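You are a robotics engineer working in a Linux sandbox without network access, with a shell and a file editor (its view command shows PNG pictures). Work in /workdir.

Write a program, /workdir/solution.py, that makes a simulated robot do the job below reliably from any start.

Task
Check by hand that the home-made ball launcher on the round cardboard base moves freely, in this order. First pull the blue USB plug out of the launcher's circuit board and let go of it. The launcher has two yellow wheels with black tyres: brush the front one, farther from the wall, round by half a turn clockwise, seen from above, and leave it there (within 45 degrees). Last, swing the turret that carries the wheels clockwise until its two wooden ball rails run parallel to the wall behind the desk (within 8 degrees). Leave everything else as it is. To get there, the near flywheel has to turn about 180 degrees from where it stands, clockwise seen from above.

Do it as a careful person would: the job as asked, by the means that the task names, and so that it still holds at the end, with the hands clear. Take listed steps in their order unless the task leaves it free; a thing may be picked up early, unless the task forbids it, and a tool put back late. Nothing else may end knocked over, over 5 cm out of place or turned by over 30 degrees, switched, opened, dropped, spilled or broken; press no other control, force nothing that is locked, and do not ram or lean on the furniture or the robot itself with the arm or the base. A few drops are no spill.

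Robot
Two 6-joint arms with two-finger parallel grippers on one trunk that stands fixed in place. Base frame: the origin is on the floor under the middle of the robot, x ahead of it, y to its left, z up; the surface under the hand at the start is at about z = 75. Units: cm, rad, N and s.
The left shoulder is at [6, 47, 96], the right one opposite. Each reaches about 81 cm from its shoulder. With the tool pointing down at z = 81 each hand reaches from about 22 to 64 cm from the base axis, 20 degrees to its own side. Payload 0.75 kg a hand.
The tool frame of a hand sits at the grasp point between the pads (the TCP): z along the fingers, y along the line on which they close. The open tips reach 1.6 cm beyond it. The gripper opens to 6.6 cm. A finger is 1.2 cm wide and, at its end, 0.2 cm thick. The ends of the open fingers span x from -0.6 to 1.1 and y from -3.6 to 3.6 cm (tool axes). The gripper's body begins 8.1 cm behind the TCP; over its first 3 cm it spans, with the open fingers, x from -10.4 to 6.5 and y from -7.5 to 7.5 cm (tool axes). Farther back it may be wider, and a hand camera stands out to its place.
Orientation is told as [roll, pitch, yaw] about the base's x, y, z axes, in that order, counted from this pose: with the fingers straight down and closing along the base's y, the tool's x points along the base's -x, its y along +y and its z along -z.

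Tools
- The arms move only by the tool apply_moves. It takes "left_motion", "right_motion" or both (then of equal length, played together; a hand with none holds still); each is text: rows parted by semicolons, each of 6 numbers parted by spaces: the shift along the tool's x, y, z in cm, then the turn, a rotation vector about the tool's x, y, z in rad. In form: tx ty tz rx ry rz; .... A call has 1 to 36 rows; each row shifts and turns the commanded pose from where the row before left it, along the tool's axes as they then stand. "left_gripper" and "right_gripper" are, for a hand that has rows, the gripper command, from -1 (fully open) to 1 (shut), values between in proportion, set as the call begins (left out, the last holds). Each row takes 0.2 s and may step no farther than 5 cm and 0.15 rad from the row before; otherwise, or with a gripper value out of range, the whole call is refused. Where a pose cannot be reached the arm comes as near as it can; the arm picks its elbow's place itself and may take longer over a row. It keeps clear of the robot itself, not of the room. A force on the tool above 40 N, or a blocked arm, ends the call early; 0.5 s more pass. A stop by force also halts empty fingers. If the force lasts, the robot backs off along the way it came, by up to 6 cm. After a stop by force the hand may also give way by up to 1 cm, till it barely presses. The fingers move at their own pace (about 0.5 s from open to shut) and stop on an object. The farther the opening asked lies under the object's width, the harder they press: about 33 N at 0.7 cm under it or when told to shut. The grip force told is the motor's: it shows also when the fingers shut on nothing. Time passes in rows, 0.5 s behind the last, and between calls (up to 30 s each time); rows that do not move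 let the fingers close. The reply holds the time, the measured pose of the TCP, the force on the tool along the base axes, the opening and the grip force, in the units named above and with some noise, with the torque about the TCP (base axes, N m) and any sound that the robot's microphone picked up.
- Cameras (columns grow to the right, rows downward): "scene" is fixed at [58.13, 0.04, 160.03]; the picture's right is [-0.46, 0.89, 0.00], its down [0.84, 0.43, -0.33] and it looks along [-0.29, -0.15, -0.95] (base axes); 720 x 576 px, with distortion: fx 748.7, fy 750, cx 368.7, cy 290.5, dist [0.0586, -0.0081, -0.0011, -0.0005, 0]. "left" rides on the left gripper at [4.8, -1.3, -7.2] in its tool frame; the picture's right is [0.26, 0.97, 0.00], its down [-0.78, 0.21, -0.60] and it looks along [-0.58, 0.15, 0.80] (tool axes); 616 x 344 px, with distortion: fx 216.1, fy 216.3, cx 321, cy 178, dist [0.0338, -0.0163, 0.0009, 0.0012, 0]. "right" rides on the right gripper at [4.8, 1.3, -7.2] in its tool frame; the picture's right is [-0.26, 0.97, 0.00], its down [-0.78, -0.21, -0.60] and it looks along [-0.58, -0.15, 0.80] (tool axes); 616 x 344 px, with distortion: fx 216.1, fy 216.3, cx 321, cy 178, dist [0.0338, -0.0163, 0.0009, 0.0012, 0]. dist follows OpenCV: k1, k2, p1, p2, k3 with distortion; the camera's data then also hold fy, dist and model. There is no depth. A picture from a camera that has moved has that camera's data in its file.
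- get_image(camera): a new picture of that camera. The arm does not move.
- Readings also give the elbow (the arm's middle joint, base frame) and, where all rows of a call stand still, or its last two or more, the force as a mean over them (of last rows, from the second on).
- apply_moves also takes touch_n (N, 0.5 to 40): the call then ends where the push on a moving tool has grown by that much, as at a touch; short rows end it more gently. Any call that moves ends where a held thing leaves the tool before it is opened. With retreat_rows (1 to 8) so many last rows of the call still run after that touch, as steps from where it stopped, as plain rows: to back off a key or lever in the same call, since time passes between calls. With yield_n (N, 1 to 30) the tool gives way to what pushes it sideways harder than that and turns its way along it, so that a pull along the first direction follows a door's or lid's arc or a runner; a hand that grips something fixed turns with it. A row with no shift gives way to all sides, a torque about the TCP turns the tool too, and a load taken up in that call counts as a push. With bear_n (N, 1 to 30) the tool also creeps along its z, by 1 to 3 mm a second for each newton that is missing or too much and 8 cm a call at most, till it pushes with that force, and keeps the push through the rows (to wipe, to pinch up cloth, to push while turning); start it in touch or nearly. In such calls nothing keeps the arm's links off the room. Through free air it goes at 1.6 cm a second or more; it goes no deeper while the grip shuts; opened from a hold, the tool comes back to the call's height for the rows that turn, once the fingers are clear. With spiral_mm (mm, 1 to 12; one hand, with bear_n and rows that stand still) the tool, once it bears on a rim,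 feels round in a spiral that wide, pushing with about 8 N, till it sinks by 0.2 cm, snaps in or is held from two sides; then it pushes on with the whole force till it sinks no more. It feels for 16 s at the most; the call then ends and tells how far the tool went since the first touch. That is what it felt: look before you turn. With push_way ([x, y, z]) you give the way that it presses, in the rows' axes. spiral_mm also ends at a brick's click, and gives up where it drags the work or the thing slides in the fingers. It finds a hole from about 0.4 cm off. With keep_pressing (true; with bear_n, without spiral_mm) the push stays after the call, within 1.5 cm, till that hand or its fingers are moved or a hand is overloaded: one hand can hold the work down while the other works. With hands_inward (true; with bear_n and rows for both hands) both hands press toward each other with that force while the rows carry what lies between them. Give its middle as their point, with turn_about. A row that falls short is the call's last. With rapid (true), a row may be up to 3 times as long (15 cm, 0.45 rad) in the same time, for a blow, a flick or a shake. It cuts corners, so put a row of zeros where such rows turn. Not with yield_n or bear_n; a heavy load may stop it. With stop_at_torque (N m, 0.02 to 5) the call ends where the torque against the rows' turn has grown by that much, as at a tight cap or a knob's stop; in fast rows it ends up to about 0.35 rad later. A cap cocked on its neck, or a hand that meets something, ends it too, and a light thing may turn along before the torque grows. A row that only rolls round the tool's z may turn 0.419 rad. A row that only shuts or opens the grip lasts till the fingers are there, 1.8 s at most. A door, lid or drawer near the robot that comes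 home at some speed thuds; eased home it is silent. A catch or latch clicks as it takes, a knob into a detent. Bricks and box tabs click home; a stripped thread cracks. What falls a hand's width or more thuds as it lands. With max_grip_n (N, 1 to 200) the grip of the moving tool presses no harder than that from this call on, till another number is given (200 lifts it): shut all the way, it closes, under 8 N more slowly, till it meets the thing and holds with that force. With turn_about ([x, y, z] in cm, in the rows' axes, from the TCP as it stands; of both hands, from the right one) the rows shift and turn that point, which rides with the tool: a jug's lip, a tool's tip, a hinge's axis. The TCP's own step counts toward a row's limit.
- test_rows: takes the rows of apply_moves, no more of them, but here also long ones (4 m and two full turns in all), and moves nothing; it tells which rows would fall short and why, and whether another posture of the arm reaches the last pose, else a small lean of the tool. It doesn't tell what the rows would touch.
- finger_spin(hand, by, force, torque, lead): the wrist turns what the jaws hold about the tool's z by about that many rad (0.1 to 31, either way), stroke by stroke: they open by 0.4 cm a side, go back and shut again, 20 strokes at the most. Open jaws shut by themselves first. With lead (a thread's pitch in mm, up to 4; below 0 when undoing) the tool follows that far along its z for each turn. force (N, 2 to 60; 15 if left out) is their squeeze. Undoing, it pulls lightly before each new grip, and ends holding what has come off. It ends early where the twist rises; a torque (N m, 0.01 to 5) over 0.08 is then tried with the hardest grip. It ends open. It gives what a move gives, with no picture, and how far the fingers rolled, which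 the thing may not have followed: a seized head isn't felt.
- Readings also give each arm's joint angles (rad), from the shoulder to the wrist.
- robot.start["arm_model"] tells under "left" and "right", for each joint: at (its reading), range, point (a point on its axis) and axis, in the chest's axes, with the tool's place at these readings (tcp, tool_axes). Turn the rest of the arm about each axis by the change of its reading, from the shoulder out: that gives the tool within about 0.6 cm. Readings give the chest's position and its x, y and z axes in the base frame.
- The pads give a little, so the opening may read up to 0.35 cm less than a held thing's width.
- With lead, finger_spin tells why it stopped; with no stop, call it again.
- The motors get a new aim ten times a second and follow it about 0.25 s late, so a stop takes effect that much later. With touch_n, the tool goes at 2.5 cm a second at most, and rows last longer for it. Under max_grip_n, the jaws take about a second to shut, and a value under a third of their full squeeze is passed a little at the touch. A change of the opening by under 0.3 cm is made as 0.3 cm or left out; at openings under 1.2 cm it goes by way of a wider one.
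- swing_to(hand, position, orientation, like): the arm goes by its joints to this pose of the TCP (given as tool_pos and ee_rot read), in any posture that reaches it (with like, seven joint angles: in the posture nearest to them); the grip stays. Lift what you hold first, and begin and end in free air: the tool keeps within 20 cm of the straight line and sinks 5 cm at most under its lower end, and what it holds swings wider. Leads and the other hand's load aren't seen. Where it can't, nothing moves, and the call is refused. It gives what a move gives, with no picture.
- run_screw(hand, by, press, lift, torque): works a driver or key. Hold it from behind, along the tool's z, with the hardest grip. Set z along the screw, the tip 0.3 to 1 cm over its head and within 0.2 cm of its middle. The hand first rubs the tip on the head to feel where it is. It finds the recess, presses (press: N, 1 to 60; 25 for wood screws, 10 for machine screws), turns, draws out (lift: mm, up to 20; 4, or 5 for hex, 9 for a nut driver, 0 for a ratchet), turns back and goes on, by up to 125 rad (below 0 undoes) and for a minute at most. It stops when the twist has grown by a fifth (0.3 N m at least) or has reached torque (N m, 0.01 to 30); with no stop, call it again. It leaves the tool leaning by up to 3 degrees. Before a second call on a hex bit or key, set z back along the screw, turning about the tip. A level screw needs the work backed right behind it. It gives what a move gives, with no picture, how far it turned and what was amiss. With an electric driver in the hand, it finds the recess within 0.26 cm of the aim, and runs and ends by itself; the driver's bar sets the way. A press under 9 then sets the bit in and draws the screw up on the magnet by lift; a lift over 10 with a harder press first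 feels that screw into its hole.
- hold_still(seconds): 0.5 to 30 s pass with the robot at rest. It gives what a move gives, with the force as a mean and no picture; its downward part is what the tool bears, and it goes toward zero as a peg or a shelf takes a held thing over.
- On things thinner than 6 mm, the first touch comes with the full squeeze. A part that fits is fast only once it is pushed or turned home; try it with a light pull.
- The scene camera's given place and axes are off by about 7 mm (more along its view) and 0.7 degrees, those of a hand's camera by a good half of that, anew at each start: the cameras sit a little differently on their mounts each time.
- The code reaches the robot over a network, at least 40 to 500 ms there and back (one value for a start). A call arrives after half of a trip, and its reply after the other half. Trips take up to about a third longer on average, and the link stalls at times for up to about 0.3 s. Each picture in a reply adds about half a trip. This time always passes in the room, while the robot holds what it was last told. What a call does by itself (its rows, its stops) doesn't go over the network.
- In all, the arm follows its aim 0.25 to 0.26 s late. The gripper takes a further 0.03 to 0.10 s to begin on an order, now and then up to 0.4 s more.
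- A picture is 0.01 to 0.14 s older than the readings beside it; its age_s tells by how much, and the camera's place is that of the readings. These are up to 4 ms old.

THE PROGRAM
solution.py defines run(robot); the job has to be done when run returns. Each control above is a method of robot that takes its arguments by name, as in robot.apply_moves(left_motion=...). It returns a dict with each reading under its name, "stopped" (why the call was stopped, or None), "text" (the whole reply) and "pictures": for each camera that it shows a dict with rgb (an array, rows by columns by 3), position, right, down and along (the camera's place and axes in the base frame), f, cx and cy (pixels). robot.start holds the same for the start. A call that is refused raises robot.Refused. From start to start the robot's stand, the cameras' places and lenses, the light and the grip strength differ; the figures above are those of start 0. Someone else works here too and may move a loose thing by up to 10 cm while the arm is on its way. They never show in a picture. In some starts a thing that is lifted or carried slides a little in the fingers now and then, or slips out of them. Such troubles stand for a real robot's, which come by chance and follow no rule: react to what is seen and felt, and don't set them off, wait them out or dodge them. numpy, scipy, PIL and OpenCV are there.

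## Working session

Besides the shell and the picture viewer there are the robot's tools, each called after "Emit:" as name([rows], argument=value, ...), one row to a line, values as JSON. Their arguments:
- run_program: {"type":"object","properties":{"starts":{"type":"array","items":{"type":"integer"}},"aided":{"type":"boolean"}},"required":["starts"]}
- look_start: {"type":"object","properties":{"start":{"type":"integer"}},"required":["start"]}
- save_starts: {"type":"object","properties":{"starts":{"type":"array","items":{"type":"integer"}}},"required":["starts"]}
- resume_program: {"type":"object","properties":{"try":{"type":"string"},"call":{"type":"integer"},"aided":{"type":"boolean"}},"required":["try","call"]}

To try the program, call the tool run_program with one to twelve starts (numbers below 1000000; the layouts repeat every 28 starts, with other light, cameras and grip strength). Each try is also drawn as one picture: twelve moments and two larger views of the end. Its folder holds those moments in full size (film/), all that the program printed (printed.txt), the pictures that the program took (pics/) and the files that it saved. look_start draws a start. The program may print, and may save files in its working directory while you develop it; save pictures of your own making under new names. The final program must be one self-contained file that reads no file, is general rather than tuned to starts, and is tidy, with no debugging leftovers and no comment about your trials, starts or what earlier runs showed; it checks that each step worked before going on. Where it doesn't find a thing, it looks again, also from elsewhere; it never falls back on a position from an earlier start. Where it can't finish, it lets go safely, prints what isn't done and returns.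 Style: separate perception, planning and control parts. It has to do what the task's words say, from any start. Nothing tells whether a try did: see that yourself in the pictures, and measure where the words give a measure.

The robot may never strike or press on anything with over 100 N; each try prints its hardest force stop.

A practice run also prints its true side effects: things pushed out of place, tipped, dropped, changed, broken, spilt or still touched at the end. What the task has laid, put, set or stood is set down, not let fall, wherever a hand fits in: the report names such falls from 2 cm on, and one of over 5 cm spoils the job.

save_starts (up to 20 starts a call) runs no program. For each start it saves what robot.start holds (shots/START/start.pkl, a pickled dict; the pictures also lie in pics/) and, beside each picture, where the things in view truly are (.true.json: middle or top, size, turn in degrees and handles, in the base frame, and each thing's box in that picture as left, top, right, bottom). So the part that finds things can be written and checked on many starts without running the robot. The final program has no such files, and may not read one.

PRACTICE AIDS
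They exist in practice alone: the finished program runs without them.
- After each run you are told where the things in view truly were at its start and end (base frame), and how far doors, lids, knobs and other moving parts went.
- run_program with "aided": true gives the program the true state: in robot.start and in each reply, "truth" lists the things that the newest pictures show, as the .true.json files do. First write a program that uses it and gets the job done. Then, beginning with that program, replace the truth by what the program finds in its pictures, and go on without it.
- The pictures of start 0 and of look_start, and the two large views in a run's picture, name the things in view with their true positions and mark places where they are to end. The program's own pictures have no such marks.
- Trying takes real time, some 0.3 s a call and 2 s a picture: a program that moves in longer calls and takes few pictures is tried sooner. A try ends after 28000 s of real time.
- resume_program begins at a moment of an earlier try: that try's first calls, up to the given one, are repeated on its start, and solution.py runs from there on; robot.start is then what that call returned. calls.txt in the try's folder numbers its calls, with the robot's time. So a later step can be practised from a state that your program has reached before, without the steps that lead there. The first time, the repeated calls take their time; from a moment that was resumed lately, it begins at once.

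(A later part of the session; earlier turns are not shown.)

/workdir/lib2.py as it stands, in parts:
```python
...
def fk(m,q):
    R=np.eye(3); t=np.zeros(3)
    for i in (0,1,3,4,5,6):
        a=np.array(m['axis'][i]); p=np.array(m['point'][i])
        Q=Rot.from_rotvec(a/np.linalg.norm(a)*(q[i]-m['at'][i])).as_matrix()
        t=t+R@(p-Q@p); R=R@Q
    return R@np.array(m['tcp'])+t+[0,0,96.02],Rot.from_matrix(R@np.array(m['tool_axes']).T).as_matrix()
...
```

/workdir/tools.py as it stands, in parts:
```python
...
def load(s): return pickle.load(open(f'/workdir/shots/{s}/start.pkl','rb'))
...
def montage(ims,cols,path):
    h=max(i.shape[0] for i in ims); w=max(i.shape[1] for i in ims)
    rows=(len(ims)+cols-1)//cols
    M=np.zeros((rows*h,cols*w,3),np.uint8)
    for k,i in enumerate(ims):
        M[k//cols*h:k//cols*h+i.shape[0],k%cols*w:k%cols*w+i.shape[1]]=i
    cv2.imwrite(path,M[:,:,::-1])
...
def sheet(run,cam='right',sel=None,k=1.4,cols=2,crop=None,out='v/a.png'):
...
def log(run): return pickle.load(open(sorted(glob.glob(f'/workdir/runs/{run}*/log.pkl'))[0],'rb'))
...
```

Emit:
run_program(starts=[0], aided=true)

```text
start 0: the program ran to its end; ended at 63 s after 43 calls; force stops 0; side effects: none; picture: runs/008_start0/film.png
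truly, at the start (base frame, cm): usb plug middle [45.3, -5.9, 76.7], turned -90.0 degrees; near flywheel middle [48.1, 0.1, 90.0], turned to -0.0 degrees (shut 0.0, open 360.0); launcher turret middle [49.3, 12.1, 97.4], turned to 20.0 degrees (shut 0.0, open 30.0); jumper wire middle [46.5, -5.7, 83.3]; jumper wire middle [47.0, -6.9, 83.2]; jumper wire middle [47.9, -0.2, 81.0]; jumper wire middle [37.3, 7.7, 74.6]; jumper wire middle [42.9, 6.5, 76.6]; hot glue stick middle [51.8, -23.9, 76.3], turned -16.0 degrees; hot glue stick middle [52.1, -22.7, 76.3], turned -16.0 degrees; jumper wire middle [37.0, 8.6, 74.1]; hot glue stick middle [52.4, -21.5, 76.3], turned -16.0 degrees; far flywheel middle [58.0, 3.6, 90.2], turned to -0.0 degrees (shut 0.0, open 360.0); jumper wire middle [42.5, 10.1, 75.9]; jumper wire middle [49.6, -16.1, 76.2]; jumper wire middle [45.2, -14.2, 75.5]
truly, at the end (base frame, cm): usb plug middle [43.3, -6.0, 76.7], turned -89.0 degrees; near flywheel middle [46.9, -0.8, 90.0], turned to -2.9 degrees (shut 0.0, open 360.0); launcher turret middle [47.9, 11.2, 97.4], turned to 25.8 degrees (shut 0.0, open 30.0); jumper wire middle [44.8, -6.0, 83.3]; jumper wire middle [45.2, -7.3, 83.3]; jumper wire middle [42.2, -5.2, 77.5]; jumper wire middle [41.5, -4.7, 76.3]; jumper wire middle [41.9, -1.7, 75.8]; jumper wire middle [46.3, -0.4, 81.0]; jumper wire middle [42.5, -14.1, 75.4]; jumper wire middle [41.2, 12.4, 75.0]; jumper wire middle [36.2, 9.3, 74.1]; jumper wire middle [36.5, 8.5, 74.5]; jumper wire middle [41.9, 10.3, 75.9]; sensor lead middle [51.1, -9.1, 77.9]; jumper wire middle [41.9, 6.2, 76.7]
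truly, parts that move: near flywheel turns from 0 (shut) to 360 (open) degrees: -0 at the start, -2.9 to 0.2 on the way, -2.9 at the end; launcher turret turns from 0 (shut) to 30 (open) degrees: 20 at the start, 19.9 to 25.8 on the way, 25.8 at the end; far flywheel turns from 0 (shut) to 360 (open) degrees: -0 at the start, -0 to -0 on the way, -0 at the end
 
   pic right ('plug', [45.2, -5.9, 76.7], (-89.0, 90)) ('flywheel', [48.0, 0.1, 90.0], 0.2) ('turret', [49.4, 12.1, 97.4], 19.9)
t41.4 r at [44.01 -6.   76.96] err [0.33 0.02 0.01] [-0.4 -0.1  0.4] F [14.2, 16.2, -11.2] w 1.25 33.5  
t41.4 l at [46.47 12.41 77.13] err   F [-3.3, 3.6, 19.8] w 0.0 25.8  
   pic right ('plug', [44.8, -5.9, 76.7], (-89.0, 90)) ('flywheel', [47.7, 0.0, 90.0], 0.2) ('turret', [49.2, 12.0, 97.4], 19.9)
t43.5 r at [43.56 -6.03 77.02] err [ 0.38 -0.01  0.07] [-0.3 -0.1  0.5] F [14.2, 16.6, -12.0] w 1.25 32.4  
t43.5 l at [46.45 12.44 77.03] err   F [-3.8, 3.9, 20.4] w 0.0 26.2  
   pic right ('plug', [44.3, -6.0, 76.7], (-89.0, 90)) ('flywheel', [47.4, 0.0, 90.0], 0.1) ('turret', [49.1, 11.9, 97.4], 20.1)
t45.6 r at [43.02 -6.03 77.03] err [ 0.34 -0.01  0.07] [-0.3 -0.3  0.7] F [13.2, 16.2, -13.0] w 1.25 32.9  
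t45.6 l at [46.46 12.42 77.04] err   F [-1.6, 3.6, 20.9] w 0.0 25.5  
   pic right ('plug', [43.7, -6.0, 76.7], (-89.0, 90)) ('flywheel', [47.0, -0.1, 90.0], 0.1) ('turret', [48.9, 11.8, 97.4], 20.1)
t47.7 r at [42.55 -6.09 76.95] err [ 0.36 -0.06  0.  ] [-0.4 -0.2  0.6] F [15.2, 16.1, -11.0] w 1.25 33.0  
t47.7 l at [46.49 12.4  77.  ] err   F [-4.4, 5.8, 22.7] w 0.0 26.4  
   pic right ('plug', [43.3, -6.0, 76.7], (-89.0, 90)) ('flywheel', [46.9, -0.8, 90.0], -2.9) ('turret', [47.9, 11.2, 97.4], 25.8)
t49.3 r at [42.14 -6.04 76.89] err   F [4.6, 5.7, -7.6] w 2.92 0.0  
   pic right ('plug', [43.3, -6.0, 76.7], (-89.0, 90)) ('flywheel', [46.9, -0.8, 90.0], -2.9) ('turret', [47.9, 11.2, 97.4], 25.8)
t51.2 r at [41.86 -6.16 79.61] err [ 0.22 -0.13 -0.28] [-1.1  0.2  0.9] F [7.6, 11.6, -10.7] w 2.92 0.2  
   pic right ('plug', [43.3, -6.0, 76.7], (-89.0, 90)) ('flywheel', [46.9, -0.8, 90.0], -2.9) ('turret', [47.9, 11.2, 97.4], 25.8)
t52.5 r at [38.06 -5.92 84.18] err [0.06 0.08 0.18] [-0.4 -0.5  0.2] F [6.2, 14.2, -10.1] w 2.92 0.0  
   pic right ('plug', [43.3, -6.0, 76.7], (-89.0, 90)) ('flywheel', [46.9, -0.8, 90.0], -2.9) ('turret', [47.9, 11.2, 97.4], 25.8)
t54.8 l at [44.99 13.24 78.03] err [-0.53  0.89 -1.97] [1.4 2.3 0.7] F [7.1, -8.8, -11.0] w 0.0 26.0  
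t56.6 l at [33.98 16.23 86.12] err [-0.02  0.23  0.12] [ 0.3  0.6 -0.3] F [6.6, -9.8, -7.6] w 0.0 25.7  
   pic right ('plug', [43.3, -6.0, 76.7], (-89.0, 90)) ('flywheel', [46.9, -0.8, 90.0], -2.9) ('turret', [47.9, 11.2, 97.4], 25.8)
   pic scene ('plug', [43.3, -6.0, 76.7], (-89.0, 90)) ('flywheel', [46.9, -0.8, 90.0], -2.9) ('turret', [47.9, 11.2, 97.4], 25.8)
```

```bash
cd /workdir; head -28 runs/008*/printed.txt|cut -c1-330; python3 -c "
from tools import *
sheet('008',sel=[1,2,3,4,6,7,9,10,11,13],k=1.5,cols=5,crop=(200,30,440,300))"
```

```text
t8.9 l at [33.02 14.04 89.98] err [ 0.02  0.04 -0.02] [0.1 0.1 0.2] F [-0.7, -2.2, 5.2] w 0.0 25.3  
t18.6 r at [ 36.16 -10.18  91.61] err [ 0.16 -0.18 -0.39] [-0.7 -0.1 -0.4] F [0.3, 1.5, 5.7] w 3.0 0.1  
t20.5 l at [42.04 13.53 80.22] err [ 0.04 -0.27  0.22] [-0.7 -0.1  0. ] F [-6.9, 7.8, 6.0] w 0.0 25.8  
t21.5 l at [41.93 13.69 79.84] err [-0.07 -0.11 -0.16] [-0.1  0.1 -0.3] F [1.3, -2.9, 4.9] w 0.0 25.7  
t23.4 l at [45.59 13.67 77.56] err [ 0.09 -0.13 -0.14] [ 0.1  0.  -0. ] F [-8.8, 8.3, 7.1] w 0.0 25.9  
t24.5 l at [45.6  13.7  77.53] err [ 0.1  -0.1  -0.17] [ 0.3  0.1 -0.2] F [5.7, -10.4, -11.2] w 0.0 25.6  
   pic left ('plug', [45.3, -5.9, 76.7], (-90.0, 90)) ('flywheel', [48.1, 0.1, 90.0], -0.0) ('turret', [49.3, 12.1, 97.4], 20.0)
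t26.6 r at [41.2  -5.92 80.65] err [ 0.2  -0.02 -0.35] [-0.6  0.2  0. ] F [-7.8, -12.1, 5.7] w 3.0 0.2  
t27.6 r at [41.27 -5.84 80.7 ] err [ 0.27  0.06 -0.3 ] [ 0.4 -0.3 -0.1] F [6.2, 11.6, -8.1] w 3.0 0.0  
   pic right ('plug', [45.3, -5.9, 76.7], (-90.0, 90)) ('flywheel', [48.1, 0.1, 90.0], -0.0) ('turret', [49.3, 12.1, 97.4], 20.0)
t29.3 l at [45.8  13.36 77.16] err [ 0.3  -0.44  0.76] [-0.5 -0.8  0. ] F [-4.4, 8.3, 11.7] w 0.0 25.8  
t31.6 l at [46.4  12.68 77.11] err   F [-3.4, 3.9, 18.6] w 0.0 25.8  
['time: 31.6', 'left_tool_pos: [46.5, 14.36, 76.62]', 'left_ee_rot: [0.058, 1.004, -3.102]'] ["left joints allow a turn about the tool's z of: [2.443, -3.491]", 'chest position: [-0.01, -0.01, 96.02]', 'chest axes: [[1.0, 0.0, 0.0002], [0.0, 1.0, 0.0001], [-0.0002, -0.0001, 1.0]]']
   pic left ('plug', [45.3, -5.9, 76.7], (-90.0, 90)) ('flywheel', [48.1, 0.1, 90.0], -0.0) ('turret', [49.3, 12.1, 97.4], 20.0)
t33.4 r at [44.08 -5.81 78.95] err [-0.12  0.09 -0.05] [0.1 0.1 0.1] F [-8.3, -12.3, 6.9] w 3.0 0.0  
t34.3 r at [44.29 -5.86 78.97] err [ 0.09  0.04 -0.03] [ 0.1 -0.1  0. ] F [-9.0, -13.7, 7.0] w 3.0 0.0  
   pic right ('plug', [45.3, -5.9, 76.7], (-90.0, 90)) ('flywheel', [48.1, 0.1, 90.0], -0.0) ('turret', [49.3, 12.1, 97.4], 20.0)
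t36.0 r at [44.57 -5.96 76.89] err [ 0.07 -0.06 -0.11] [-0.1  0.1  0.2] F [-8.2, -12.6, 8.4] w 3.0 0.1  
   pic right ('plug', [45.3, -5.9, 76.7], (-90.0, 90)) ('flywheel', [48.1, 0.1, 90.0], -0.0) ('turret', [49.3, 12.1, 97.4], 20.0)
t37.6 r at [44.68 -6.03 76.95] err   F [-9.0, -14.3, 8.7] w 1.25 32.8  
   pic right ('plug', [45.4, -5.9, 76.7], (-89.0, 90)) ('flywheel', [48.2, 0.1, 90.0], -0.0) ('turret', [49.4, 12.1, 97.4], 20.1)
t39.3 r at [44.5  -5.97 77.02] err [0.31 0.06 0.07] [-0.2  0.   0.1] F [13.3, 15.5, -11.7] w 1.25 33.1  
t39.3 l at [46.42 12.49 77.06] err   F [-3.4, 5.0, 20.5] w 0.0 26.1  
   pic right ('plug', [45.2, -5.9, 76.7], (-89.0, 90)) ('flywheel', [48.0, 0.1, 90.0], 0.2) ('turret', [49.4, 12.1, 97.4], 19.9)
t41.4 r at [44.01 -6.   76.96] err [0.33 0.02 0.01] [-0.4 -0.1  0.4] F [14.2, 16.2, -11.2] w 1.25 33.5  
t41.4 l at [46.47 12.41 77.13] err   F [-3.3, 3.6, 19.8] w 0.0 25.8  
   pic right ('plug', [44.8, -5.9, 76.7], (-89.0, 90)) ('flywheel', [47.7, 0.0, 90.0], 0.2) ('turret', [49.2, 12.0, 97.4], 19.9)
t43.5 r at [43.56 -6.03 77.02] err [ 0.38 -0.01  0.07] [-0.3 -0.1  0.5] F [14.2, 16.6, -12.0] w 1.25 32.4  
```

View /workdir/v/a.png

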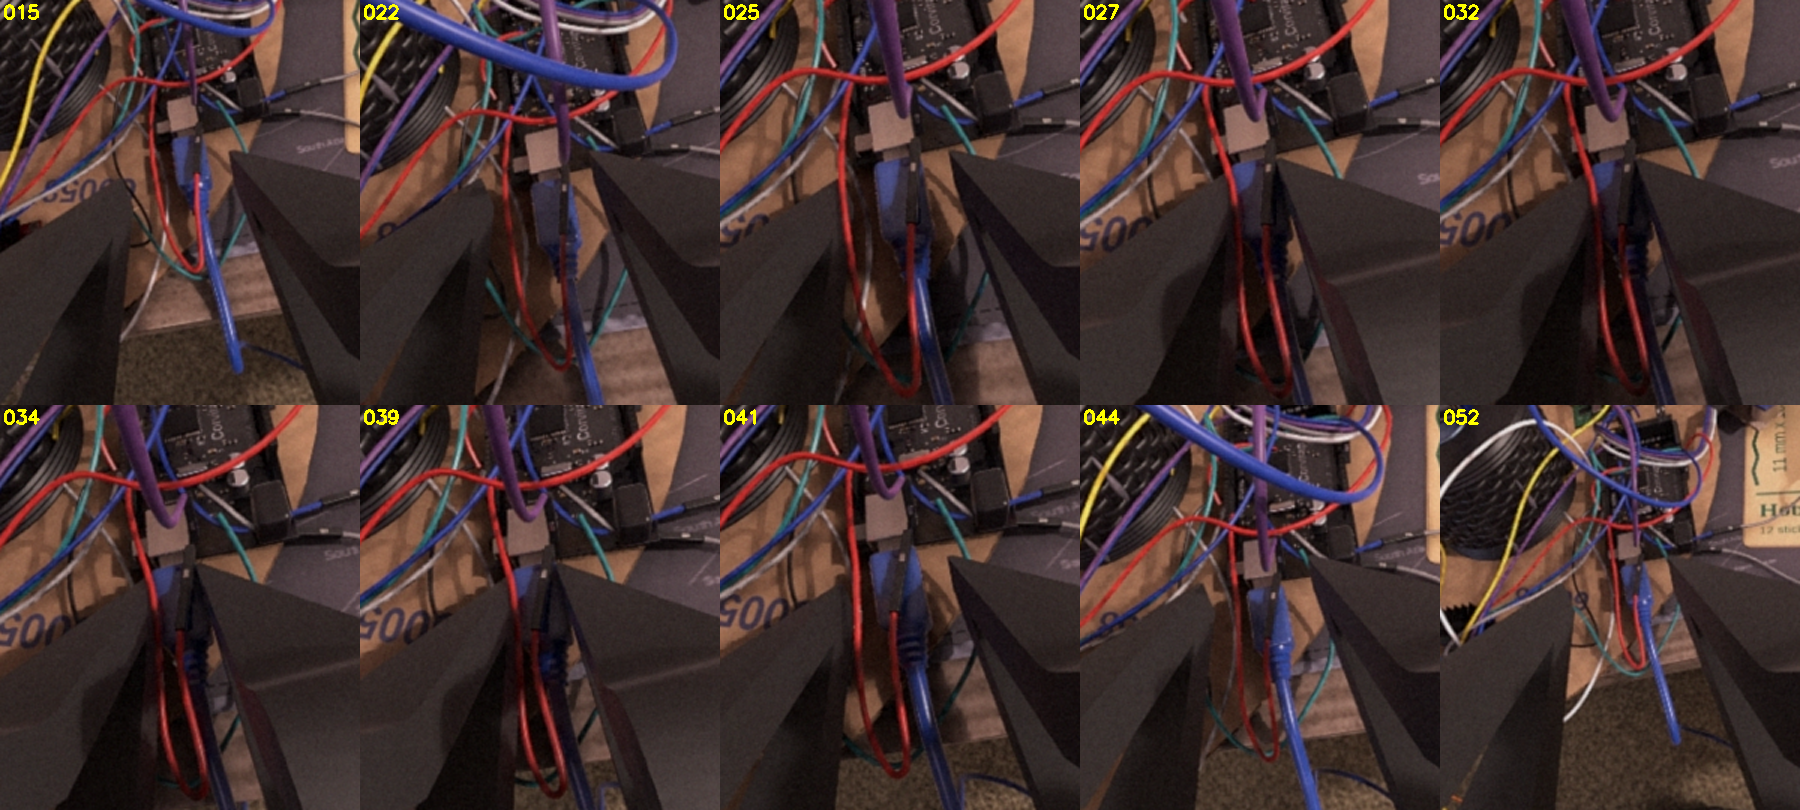

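```bash
cd /workdir; ls runs/008*/film; python3 -c "
from tools import *
fs=sorted(glob.glob('runs/008*/film/*'))
ims=[cv2.resize(cv2.imread(fs[i])[200:,200:,::-1],None,fx=1.2,fy=1.2) for i in (6,8,9)]
ims+=[cv2.imread(f)[:,:,::-1] for f in sorted(glob.glob('runs/008*/pics/*left.png'))[1:]]
montage(ims,3,'v/a.png')"
```

```text
00_0s.png
01_8s.png
02_17s.png
03_23s.png
04_29s.png
05_34s.png
06_46s.png
07_51s.png
08_57s.png
09_62s.png
10_63s.png
11_63s.png
```

View /workdir/v/a.png

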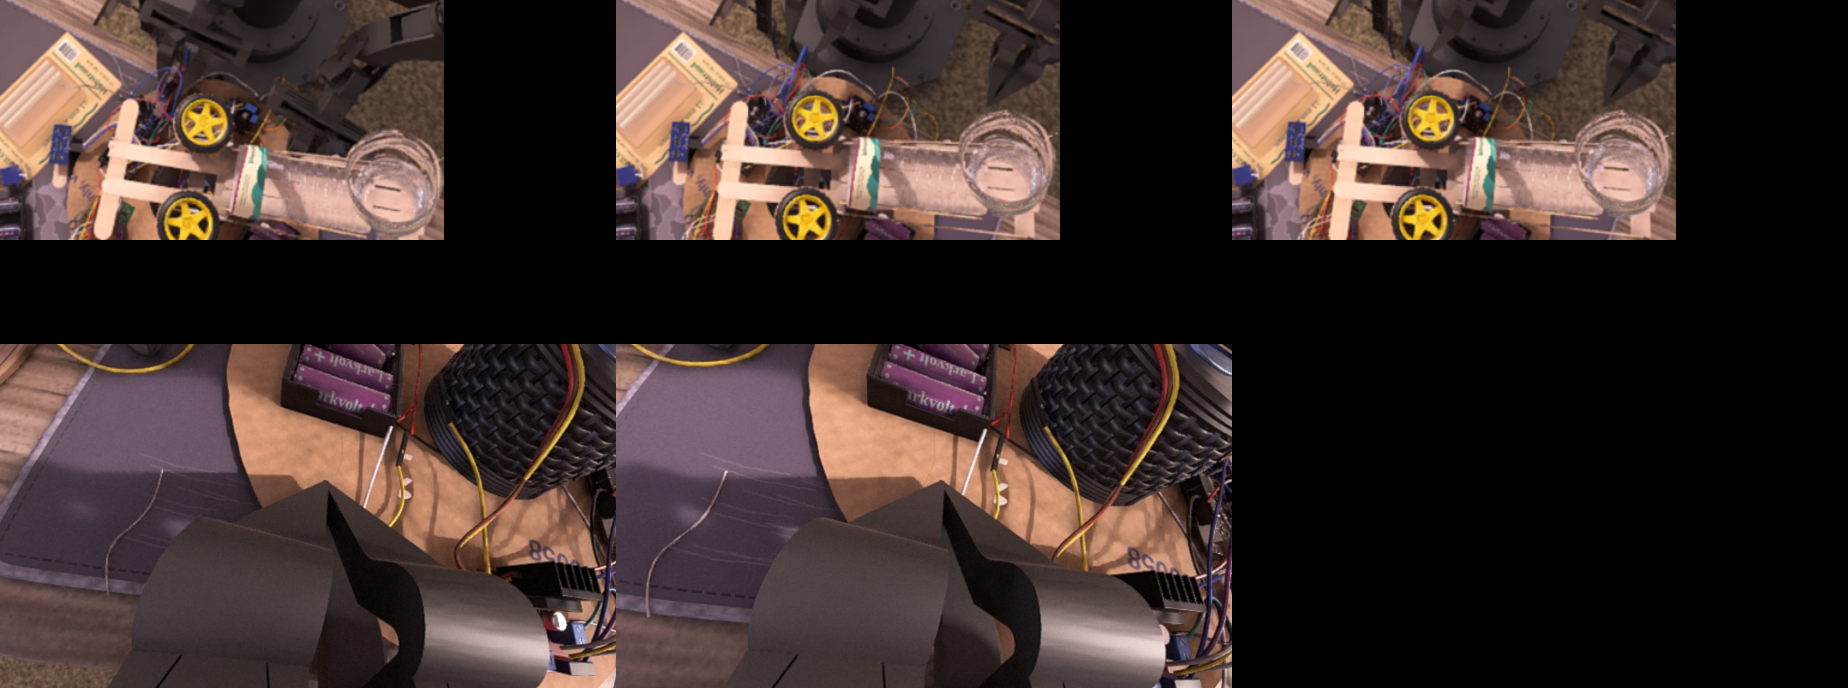

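```bash
cd /workdir; cat >> tools.py <<'E'
def jac(m,q):
    from lib1 import fk,Rot
    P,O=fk(m,q);J=[]
    for i in(0,1,3,4,5,6):
        d=np.zeros(7);d[i]=1e-5;P1,O1=fk(m,q+d);J.append(np.r_[(P1-P)/100,Rot.from_matrix(O1@O.T).as_rotvec()]/1e-5)
    return np.array(J).T
def taus(run,h,t0,t1,s=0):
    am=load(s)['arm_model'][h];prev=None
    for r in log(run):
        if 'time' in r and h+'_joint angles' in r:
            q=np.array(r[h+'_joint angles'])
            if t0<=r['time']<=t1: print(r['time'],'dq',np.round(np.delete(q-prev,2)*1e3),'tau',np.round(jac(am,q).T@np.r_[r[h+'_ft_force'],r[h+'_wrist_torque']],2))
            prev=q
    print('per N of Fx',np.round(jac(am,q)[0],2),'Fz',np.round(jac(am,q)[2],2))
E
python3 -c "
from tools import *
np.set_printoptions(suppress=True,linewidth=170)
taus('005','right',17,30);taus('008','right',34,53);taus('008','left',23,48)"
```

```text
17.8 dq [ 0.  0.  2. -4. -2.  2.] tau [ 0.93 -2.94 -2.54 -0.61 -0.05  0.08]
19.3 dq [  2.   0.   7. -19.   0.  14.] tau [ 0.06 -3.81 -7.12 -2.14 -1.71  0.01]
20.8 dq [ 7. -7. 16. -5.  2. 17.] tau [-0.29 -3.54 -6.86 -2.04 -1.88  0.06]
22.2 dq [12. -7. 14.  1.  5. 13.] tau [-0.33 -3.88 -7.11 -2.09 -1.91  0.07]
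23.7 dq [ 9. -5. 12. -3.  5. 12.] tau [-0.42 -3.45 -6.83 -2.07 -1.86  0.05]
25.2 dq [12. -7. 17. -4.  3. 17.] tau [-0.45 -4.46 -7.46 -2.29 -1.7   0.06]
26.4 dq [ 2.  0.  2. -3.  2. 11.] tau [-1.1  -4.18 -5.75 -1.83 -0.7   0.05]
27.9 dq [14.  0.  7.  7.  0.  3.] tau [ 0.49 -1.61 -1.7  -0.64 -0.06 -0.11]
29.5 dq [ 19. -70.  35.  82.  32. -85.] tau [ 1.57  2.21 -3.18 -0.71 -3.05  0.01]
per N of Fx [-0.39 -0.03 -0.11 -0.09  0.05  0.  ] Fz [ 0.   -0.48 -0.27 -0.12  0.09 -0.  ]
34.3 dq [-4.  2. -3. -4.  0.  0.] tau [-1.65 -0.86  3.63  1.3   2.12  0.12]
36.0 dq [ -7.  52. -19. -31.  -9.  38.] tau [-1.99 -1.4   3.1   1.02  2.77  0.05]
37.6 dq [-2.  0. -2.  2.  2.  7.] tau [-1.67 -1.4   3.46  0.96  2.22 -0.05]
39.3 dq [ 4. -3.  3.  3.  2. -4.] tau [ 1.13  2.11 -4.03 -1.37 -3.25 -0.03]
41.4 dq [ 9. -4. 14. -5.  5. 11.] tau [ 0.89  1.63 -4.54 -1.46 -3.24  0.02]
43.5 dq [ 8. -7. 14. -2.  3. 10.] tau [ 0.92  1.97 -4.49 -1.44 -3.28  0.03]
45.6 dq [11. -5. 16. -9.  7. 18.] tau [ 1.21  2.59 -4.02 -1.35 -3.5  -0.02]
47.7 dq [ 9. -3.  9.  7.  6.  5.] tau [ 0.36  1.36 -4.85 -1.74 -3.13 -0.06]
49.3 dq [ 8. -2.  3. 13.  3.  5.] tau [ 0.56  2.38 -0.74 -0.25 -1.78 -0.04]
51.2 dq [  4. -75.  33.  38.   4. -76.] tau [ 1.56  2.96 -2.14 -0.67 -2.92 -0.05]
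52.5 dq [  85. -133.   74.   94.   75.  -42.] tau [ 2.45  2.8  -2.68 -0.74 -3.4  -0.06]
per N of Fx [-0.39 -0.05 -0.12 -0.08  0.05  0.  ] Fz [ 0.   -0.48 -0.25 -0.11  0.09 -0.  ]
23.4 dq [ -77.  102. -108.  -61.  -35.   -5.] tau [-0.79 -1.31  2.63  0.93  1.51  0.07]
24.5 dq [-1.  0.  1. -2. -1. -2.] tau [ 2.18  3.27 -1.64 -0.56 -2.03  0.05]
26.6 dq [-2.  0.  2.  0.  0.  0.] tau [ 2.04  3.76 -1.2  -0.42 -2.05  0.06]
27.6 dq [ 0. -2.  2.  0.  0.  0.] tau [ 2.04  3.16 -1.16 -0.37 -1.88  0.09]
29.3 dq [  5.  23. -18. -24.  12.  37.] tau [-1.78 -3.88  0.69  0.4   1.76  0.02]
31.6 dq [  0.  24. -24. -47.  17.  49.] tau [-0.48 -8.44 -2.87 -0.63  2.73  0.06]
33.4 dq [ 0.  2.  0. -9.  0.  9.] tau [-1.32 -9.44 -2.57 -0.5   3.19 -0.01]
34.3 dq [ 0.  1. -2.  0.  2.  0.] tau [-1.08 -8.97 -2.5  -0.51  2.96  0.  ]
36.0 dq [0. 0. 0. 0. 0. 0.] tau [-0.96 -9.09 -2.67 -0.53  2.94  0.06]
37.6 dq [ 0.  2. -1. -3.  0.  3.] tau [ -1.1  -10.08  -3.16  -0.65   3.32   0.03]
39.3 dq [2. 0. 0. 0. 2. 0.] tau [-0.8  -9.14 -2.92 -0.64  2.89  0.02]
41.4 dq [ 0.  0. -2. -2.  0.  0.] tau [-0.29 -9.17 -3.33 -0.85  2.88  0.01]
43.5 dq [0. 2. 0. 0. 0. 2.] tau [-0.29 -9.28 -3.2  -0.77  2.93  0.  ]
45.6 dq [ 0.  0.  0. -2.  0.  0.] tau [-0.86 -9.86 -3.91 -0.96  3.16 -0.01]
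47.7 dq [ 0.  2. -2.  0.  1.  0.] tau [ -0.82 -10.1   -3.11  -0.73   3.39  -0.01]
per N of Fx [-0.29 -0.04 -0.14 -0.06  0.09 -0.  ] Fz [ 0.   -0.38 -0.22 -0.08  0.12 -0.  ]
```

```bash
cd /workdir && ls && cat lib2.py && cat tools.py && sed -n '/^def run/,$p' solution.py
```

```text
e1.py
e2.py
e3.py
kin.py
lib0.py
lib1.py
lib2.py
map.pkl
pics
runs
sfm.py
shots
solution.py
start0
tools.py
v
import numpy as np, pickle, cv2
from scipy.spatial.transform import Rotation as Rot
from scipy.optimize import least_squares
np.set_printoptions(precision=2,suppress=True,linewidth=170)
R0=np.diag([-1.,1.,-1.])
def rpy(r): return Rot.from_euler('xyz',r).as_matrix()@R0
def ori(tilt=0,yaw=0,spin=0):
    return Rot.from_euler('z',yaw,degrees=True).as_matrix()@Rot.from_euler('y',-tilt,degrees=True).as_matrix()@R0@Rot.from_euler('z',spin,degrees=True).as_matrix()
def fk(m,q):
    R=np.eye(3); t=np.zeros(3)
    for i in (0,1,3,4,5,6):
        a=np.array(m['axis'][i]); p=np.array(m['point'][i])
        Q=Rot.from_rotvec(a/np.linalg.norm(a)*(q[i]-m['at'][i])).as_matrix()
        t=t+R@(p-Q@p); R=R@Q
    return R@np.array(m['tcp'])+t+[0,0,96.02],Rot.from_matrix(R@np.array(m['tool_axes']).T).as_matrix()
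def ik(m,p,R,q0):
    def f(x):
        P,O=fk(m,np.insert(x,2,0)); return np.r_[P-p,20*Rot.from_matrix(O@R.T).as_rotvec()]
    r=least_squares(f,np.delete(q0,2),method='lm'); return np.insert(r.x,2,0)
class Bot:
    def __init__(s,robot,am=None):
        s.r=robot; s.last=robot.start; s.am=am or robot.start['arm_model']; s.log=[]
        s.d={'left':np.zeros(7),'right':np.radians([1.32,.75,0,-.84,-5.72,.71,-.95])}; s.dp={'left':np.zeros(3),'right':np.array([.15,.3,0])}
    def read(s,h): return np.array(s.last[h+'_tool_pos'],float),rpy(s.last[h+'_ee_rot'])
    def q(s,h): return np.array(s.last[h+'_joint angles'])
    def pose(s,h):
        P,O=fk(s.am[h],s.q(h)+s.d[h]); return P+s.dp[h],O
    def path(s,h,pts,grip=None,step=3,turn=.14,hold=0,**kw):
        q=s.q(h); p0,Ra=fk(s.am[h],q); rows=[]
        for p,R in pts:
            q=ik(s.am[h],np.array(p)-s.dp[h],R,q+s.d[h])-s.d[h]; p1,Rb=fk(s.am[h],q)
            rv=Rot.from_matrix(Ra.T@Rb).as_rotvec()
            n=max(1,int(np.ceil(max(np.linalg.norm(p1-p0)/step,np.linalg.norm(rv)/turn))))
            for k in range(n): rows.append(np.r_[(Ra@Rot.from_rotvec(rv*k/n).as_matrix()).T@(p1-p0)/n,rv/n])
            p0,Ra=p1,Rb
        s.play(h,rows+[np.zeros(6)]*hold,grip,**kw); s.tell(h,p,R)
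    def play(s,h,rows,grip=None,**kw):
        for i in range(0,len(rows),36):
            a={h+'_motion':';'.join(' '.join('%.4f'%x for x in r) for r in rows[i:i+36])}
            if grip is not None: a[h+'_gripper']=grip
            s.last=s.r.apply_moves(**a,**kw); s.log.append(s.last)
            if s.last['stopped']: break
    def tell(s,h,p=None,R=None):
        q,Q=s.pose(h); L=s.last
        print('t%.1f'%L['time'],h[0],'at',q,'err',q-p if p is not None else '',np.round(np.degrees(Rot.from_matrix(Q@R.T).as_rotvec()),1) if R is not None else '','F',L[h+'_ft_force'],'w',L[h+'_gripper_width'],L[h+'_finger_force'],L['stopped'] or '',[l for l in L['text'].split('\n') if 'sound' in l.lower() or 'heard' in l.lower()] or '')
    def go(s,h,p,R=None,tries=1,**kw):
        if R is None: R=s.pose(h)[1]
        for k in range(tries):
            s.path(h,[(p,R)],**kw)
            if np.linalg.norm(s.pose(h)[0]-p)<.12 or s.last['stopped']: break
    def by(s,h,d,n=1,**kw):
        s.play(h,[np.r_[s.read(h)[1].T@np.array(d,float)/n,0,0,0]]*n,**kw); s.tell(h)
    def grip(s,h,g,**kw): s.play(h,[np.zeros(6)]*3,g,**kw); s.tell(h)
    def pic(s,c):
        r=s.r.get_image(camera=c); s.log.append(r)
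        print('   pic',c,[(t['name'],t['centre'],t.get('now',(t.get('yaw'),t.get('tilt')))) for t in r.get('truth',[]) if t['name'] in('usb plug','near flywheel','launcher turret','ball launcher')])
        return r['pictures'][c]
    def save(s): pickle.dump(s.log,open('log.pkl','wb'))
BAND=np.array([.003,.018,0,.008,.003,.004,.004])
class Bot2(Bot):
    def __init__(s,robot,am=None):
        super().__init__(robot,am); s.lead={h:np.zeros(7) for h in('left','right')}; s.dp['left']=np.array([-.14,-1.7,.4]); s.dp['right']=np.array([.1,.3,-.2])
    def path(s,h,pts,grip=None,step=3,turn=.12,hold=0,contact=False,**kw):
        m=s.am[h]; q=s.q(h); p0,Ra=s.pose(h); qs=[q]
        for p,R in pts:
            p=np.array(p,float); rv=Rot.from_matrix(Ra.T@R).as_rotvec()
            n=max(1,int(np.ceil(max(np.linalg.norm(p-p0)/step,np.linalg.norm(rv)/turn))))
            for k in range(1,n+1): qs.append(ik(m,p0+(p-p0)*k/n-s.dp[h],Ra@Rot.from_rotvec(rv*k/n).as_matrix(),qs[-1]+s.d[h])-s.d[h])
            p0,Ra=p,R
        lead=s.lead[h]; aims=[q+lead]
        for a,b in zip(qs,qs[1:]):
            new=np.where(abs(b-a)>3e-4,np.sign(b-a)*BAND,np.clip(lead,-BAND,BAND))
            if abs(new-lead).max()>.01: aims.append(a+new)
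            lead=new; aims.append(b+lead)
        P=[fk(m,a) for a in aims]
        rows=[np.r_[A.T@(b-a),Rot.from_matrix(A.T@B).as_rotvec()] for (a,A),(b,B) in zip(P,P[1:])]
        s.play(h,rows+[np.zeros(6)]*hold,grip,**kw)
        s.lead[h]=aims[-1]-s.q(h)
        if not contact: s.lead[h]=np.clip(s.lead[h],-BAND,BAND)
        if s.last['stopped']: s.lead[h]*=0
        s.tell(h,p,R)
    def pic(s,c):
        r=s.r.get_image(camera=c); s.log.append(r)
        print('   pic',c,*[(t['name'].split()[-1],t['centre'],t.get('now',(t.get('yaw'),t.get('tilt')))) for t in r.get('truth',[]) if t['name'] in('usb plug','near flywheel','launcher turret','ball launcher')])
        return r['pictures'][c]
import cv2, numpy as np, json, pickle
def load(s): return pickle.load(open(f'/workdir/shots/{s}/start.pkl','rb'))
def truth(s):
    d={}
    for c in ('left','right','scene'):
        for t in json.load(open(f'/workdir/shots/{s}/pics/000_{c}.true.json'))['things']:
            d[t['name']]=t
    return d
def montage(ims,cols,path):
    h=max(i.shape[0] for i in ims); w=max(i.shape[1] for i in ims)
    rows=(len(ims)+cols-1)//cols
    M=np.zeros((rows*h,cols*w,3),np.uint8)
    for k,i in enumerate(ims):
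        M[k//cols*h:k//cols*h+i.shape[0],k%cols*w:k%cols*w+i.shape[1]]=i
    cv2.imwrite(path,M[:,:,::-1])
import glob
def sheet(run,cam='right',sel=None,k=1.4,cols=2,crop=None,out='v/a.png'):
    fs=sorted(glob.glob(f'/workdir/runs/{run}*/pics/*{cam}.png'))
    if sel is not None: fs=[fs[i] for i in sel if -len(fs)<=i<len(fs)]
    ims=[]
    for f in fs:
        i=cv2.imread(f)[:,:,::-1]
        if crop: i=i[crop[1]:crop[3],crop[0]:crop[2]]
        i=cv2.resize(i,None,fx=k,fy=k,interpolation=cv2.INTER_CUBIC).copy()
        cv2.putText(i,f.split('/')[-1][:3],(3,18),0,.6,(255,255,0),2); ims.append(i)
    montage(ims,cols,out)
def log(run): return pickle.load(open(sorted(glob.glob(f'/workdir/runs/{run}*/log.pkl'))[0],'rb'))
def camR(p): return np.array([p['right'],p['down'],p['along']])
def camK(p): return np.array([[p['f'],0,p['cx']],[0,p['fy'],p['cy']],[0,0,1.]])
def proj(p,X):
    X=np.atleast_2d(np.array(X,float)); c=(X-p['position'])@camR(p).T
    return cv2.projectPoints(c,np.zeros(3),np.zeros(3),camK(p),np.array(p['dist'],float))[0][:,0]
def jac(m,q):
    from lib1 import fk,Rot
    P,O=fk(m,q);J=[]
    for i in(0,1,3,4,5,6):
        d=np.zeros(7);d[i]=1e-5;P1,O1=fk(m,q+d);J.append(np.r_[(P1-P)/100,Rot.from_matrix(O1@O.T).as_rotvec()]/1e-5)
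    return np.array(J).T
def taus(run,h,t0,t1,s=0):
    am=load(s)['arm_model'][h];prev=None
    for r in log(run):
        if 'time' in r and h+'_joint angles' in r:
            q=np.array(r[h+'_joint angles'])
            if t0<=r['time']<=t1: print(r['time'],'dq',np.round(np.delete(q-prev,2)*1e3),'tau',np.round(jac(am,q).T@np.r_[r[h+'_ft_force'],r[h+'_wrist_torque']],2))
            prev=q
    print('per N of Fx',np.round(jac(am,q)[0],2),'Fz',np.round(jac(am,q)[2],2))
def run(robot):
    b=Bot2(robot)
    L=ori(55,0,180)
    b.path('left',[([28,14,102],ori(30)),([30,14,98],ori(50,0,90)),([33,14,90],L)],grip=1)
    b.path('right',[([36,-14,97],ori(30)),([36,-12,94],ori(50,0,-90)),([36,-10,92],ori(55,0,-180))],grip=0.1)
    O=ori(58,0,-180)
    b.go('left',[42,13.8,80],L,tries=2)
    b.go('left',[45.5,13.8,77.7],L,tries=2,step=1)
    b.pic('left')
    b.go('right',[41,-5.9,81],O,tries=2)
    b.pic('right')
    b.go('left',[45.5,13.8,76.4],L,step=.4,contact=True)
    down=b.pose('left')[1].T@[0,0,-1]
    b.play('left',[np.zeros(6)]*8,bear_n=15,push_way=down.tolist(),keep_pressing=True);b.tell('left');print(b.last['text'].split('\n')[:3],b.last['text'].split('\n')[-3:])
    b.pic('left')
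    b.go('right',[44.2,-5.9,79],O,tries=2,step=1)
    b.pic('right')
    b.go('right',[44.5,-5.9,77.0],O,step=.5)
    b.pic('right')
    b.grip('right',1)
    b.pic('right')
    p,O=b.pose('right')
    for k in range(1,6):
        b.go('right',p-[.5*k,0,0],O,step=.2,contact=True);b.tell('left')
        b.pic('right')
    b.grip('right',0.1)
    b.pic('right')
    b.go('right',b.pose('right')[0]+[-.5,0,3],O,step=1)
    b.pic('right')
    b.go('right',[38,-6,84],O)
    b.pic('right')
    b.go('left',b.pose('left')[0]+[-1,0,3],L,step=.6)
    b.go('left',[34,16,86],L)
    robot.hold_still(seconds=5)
    b.pic('right');b.pic('scene')
    b.save()
```

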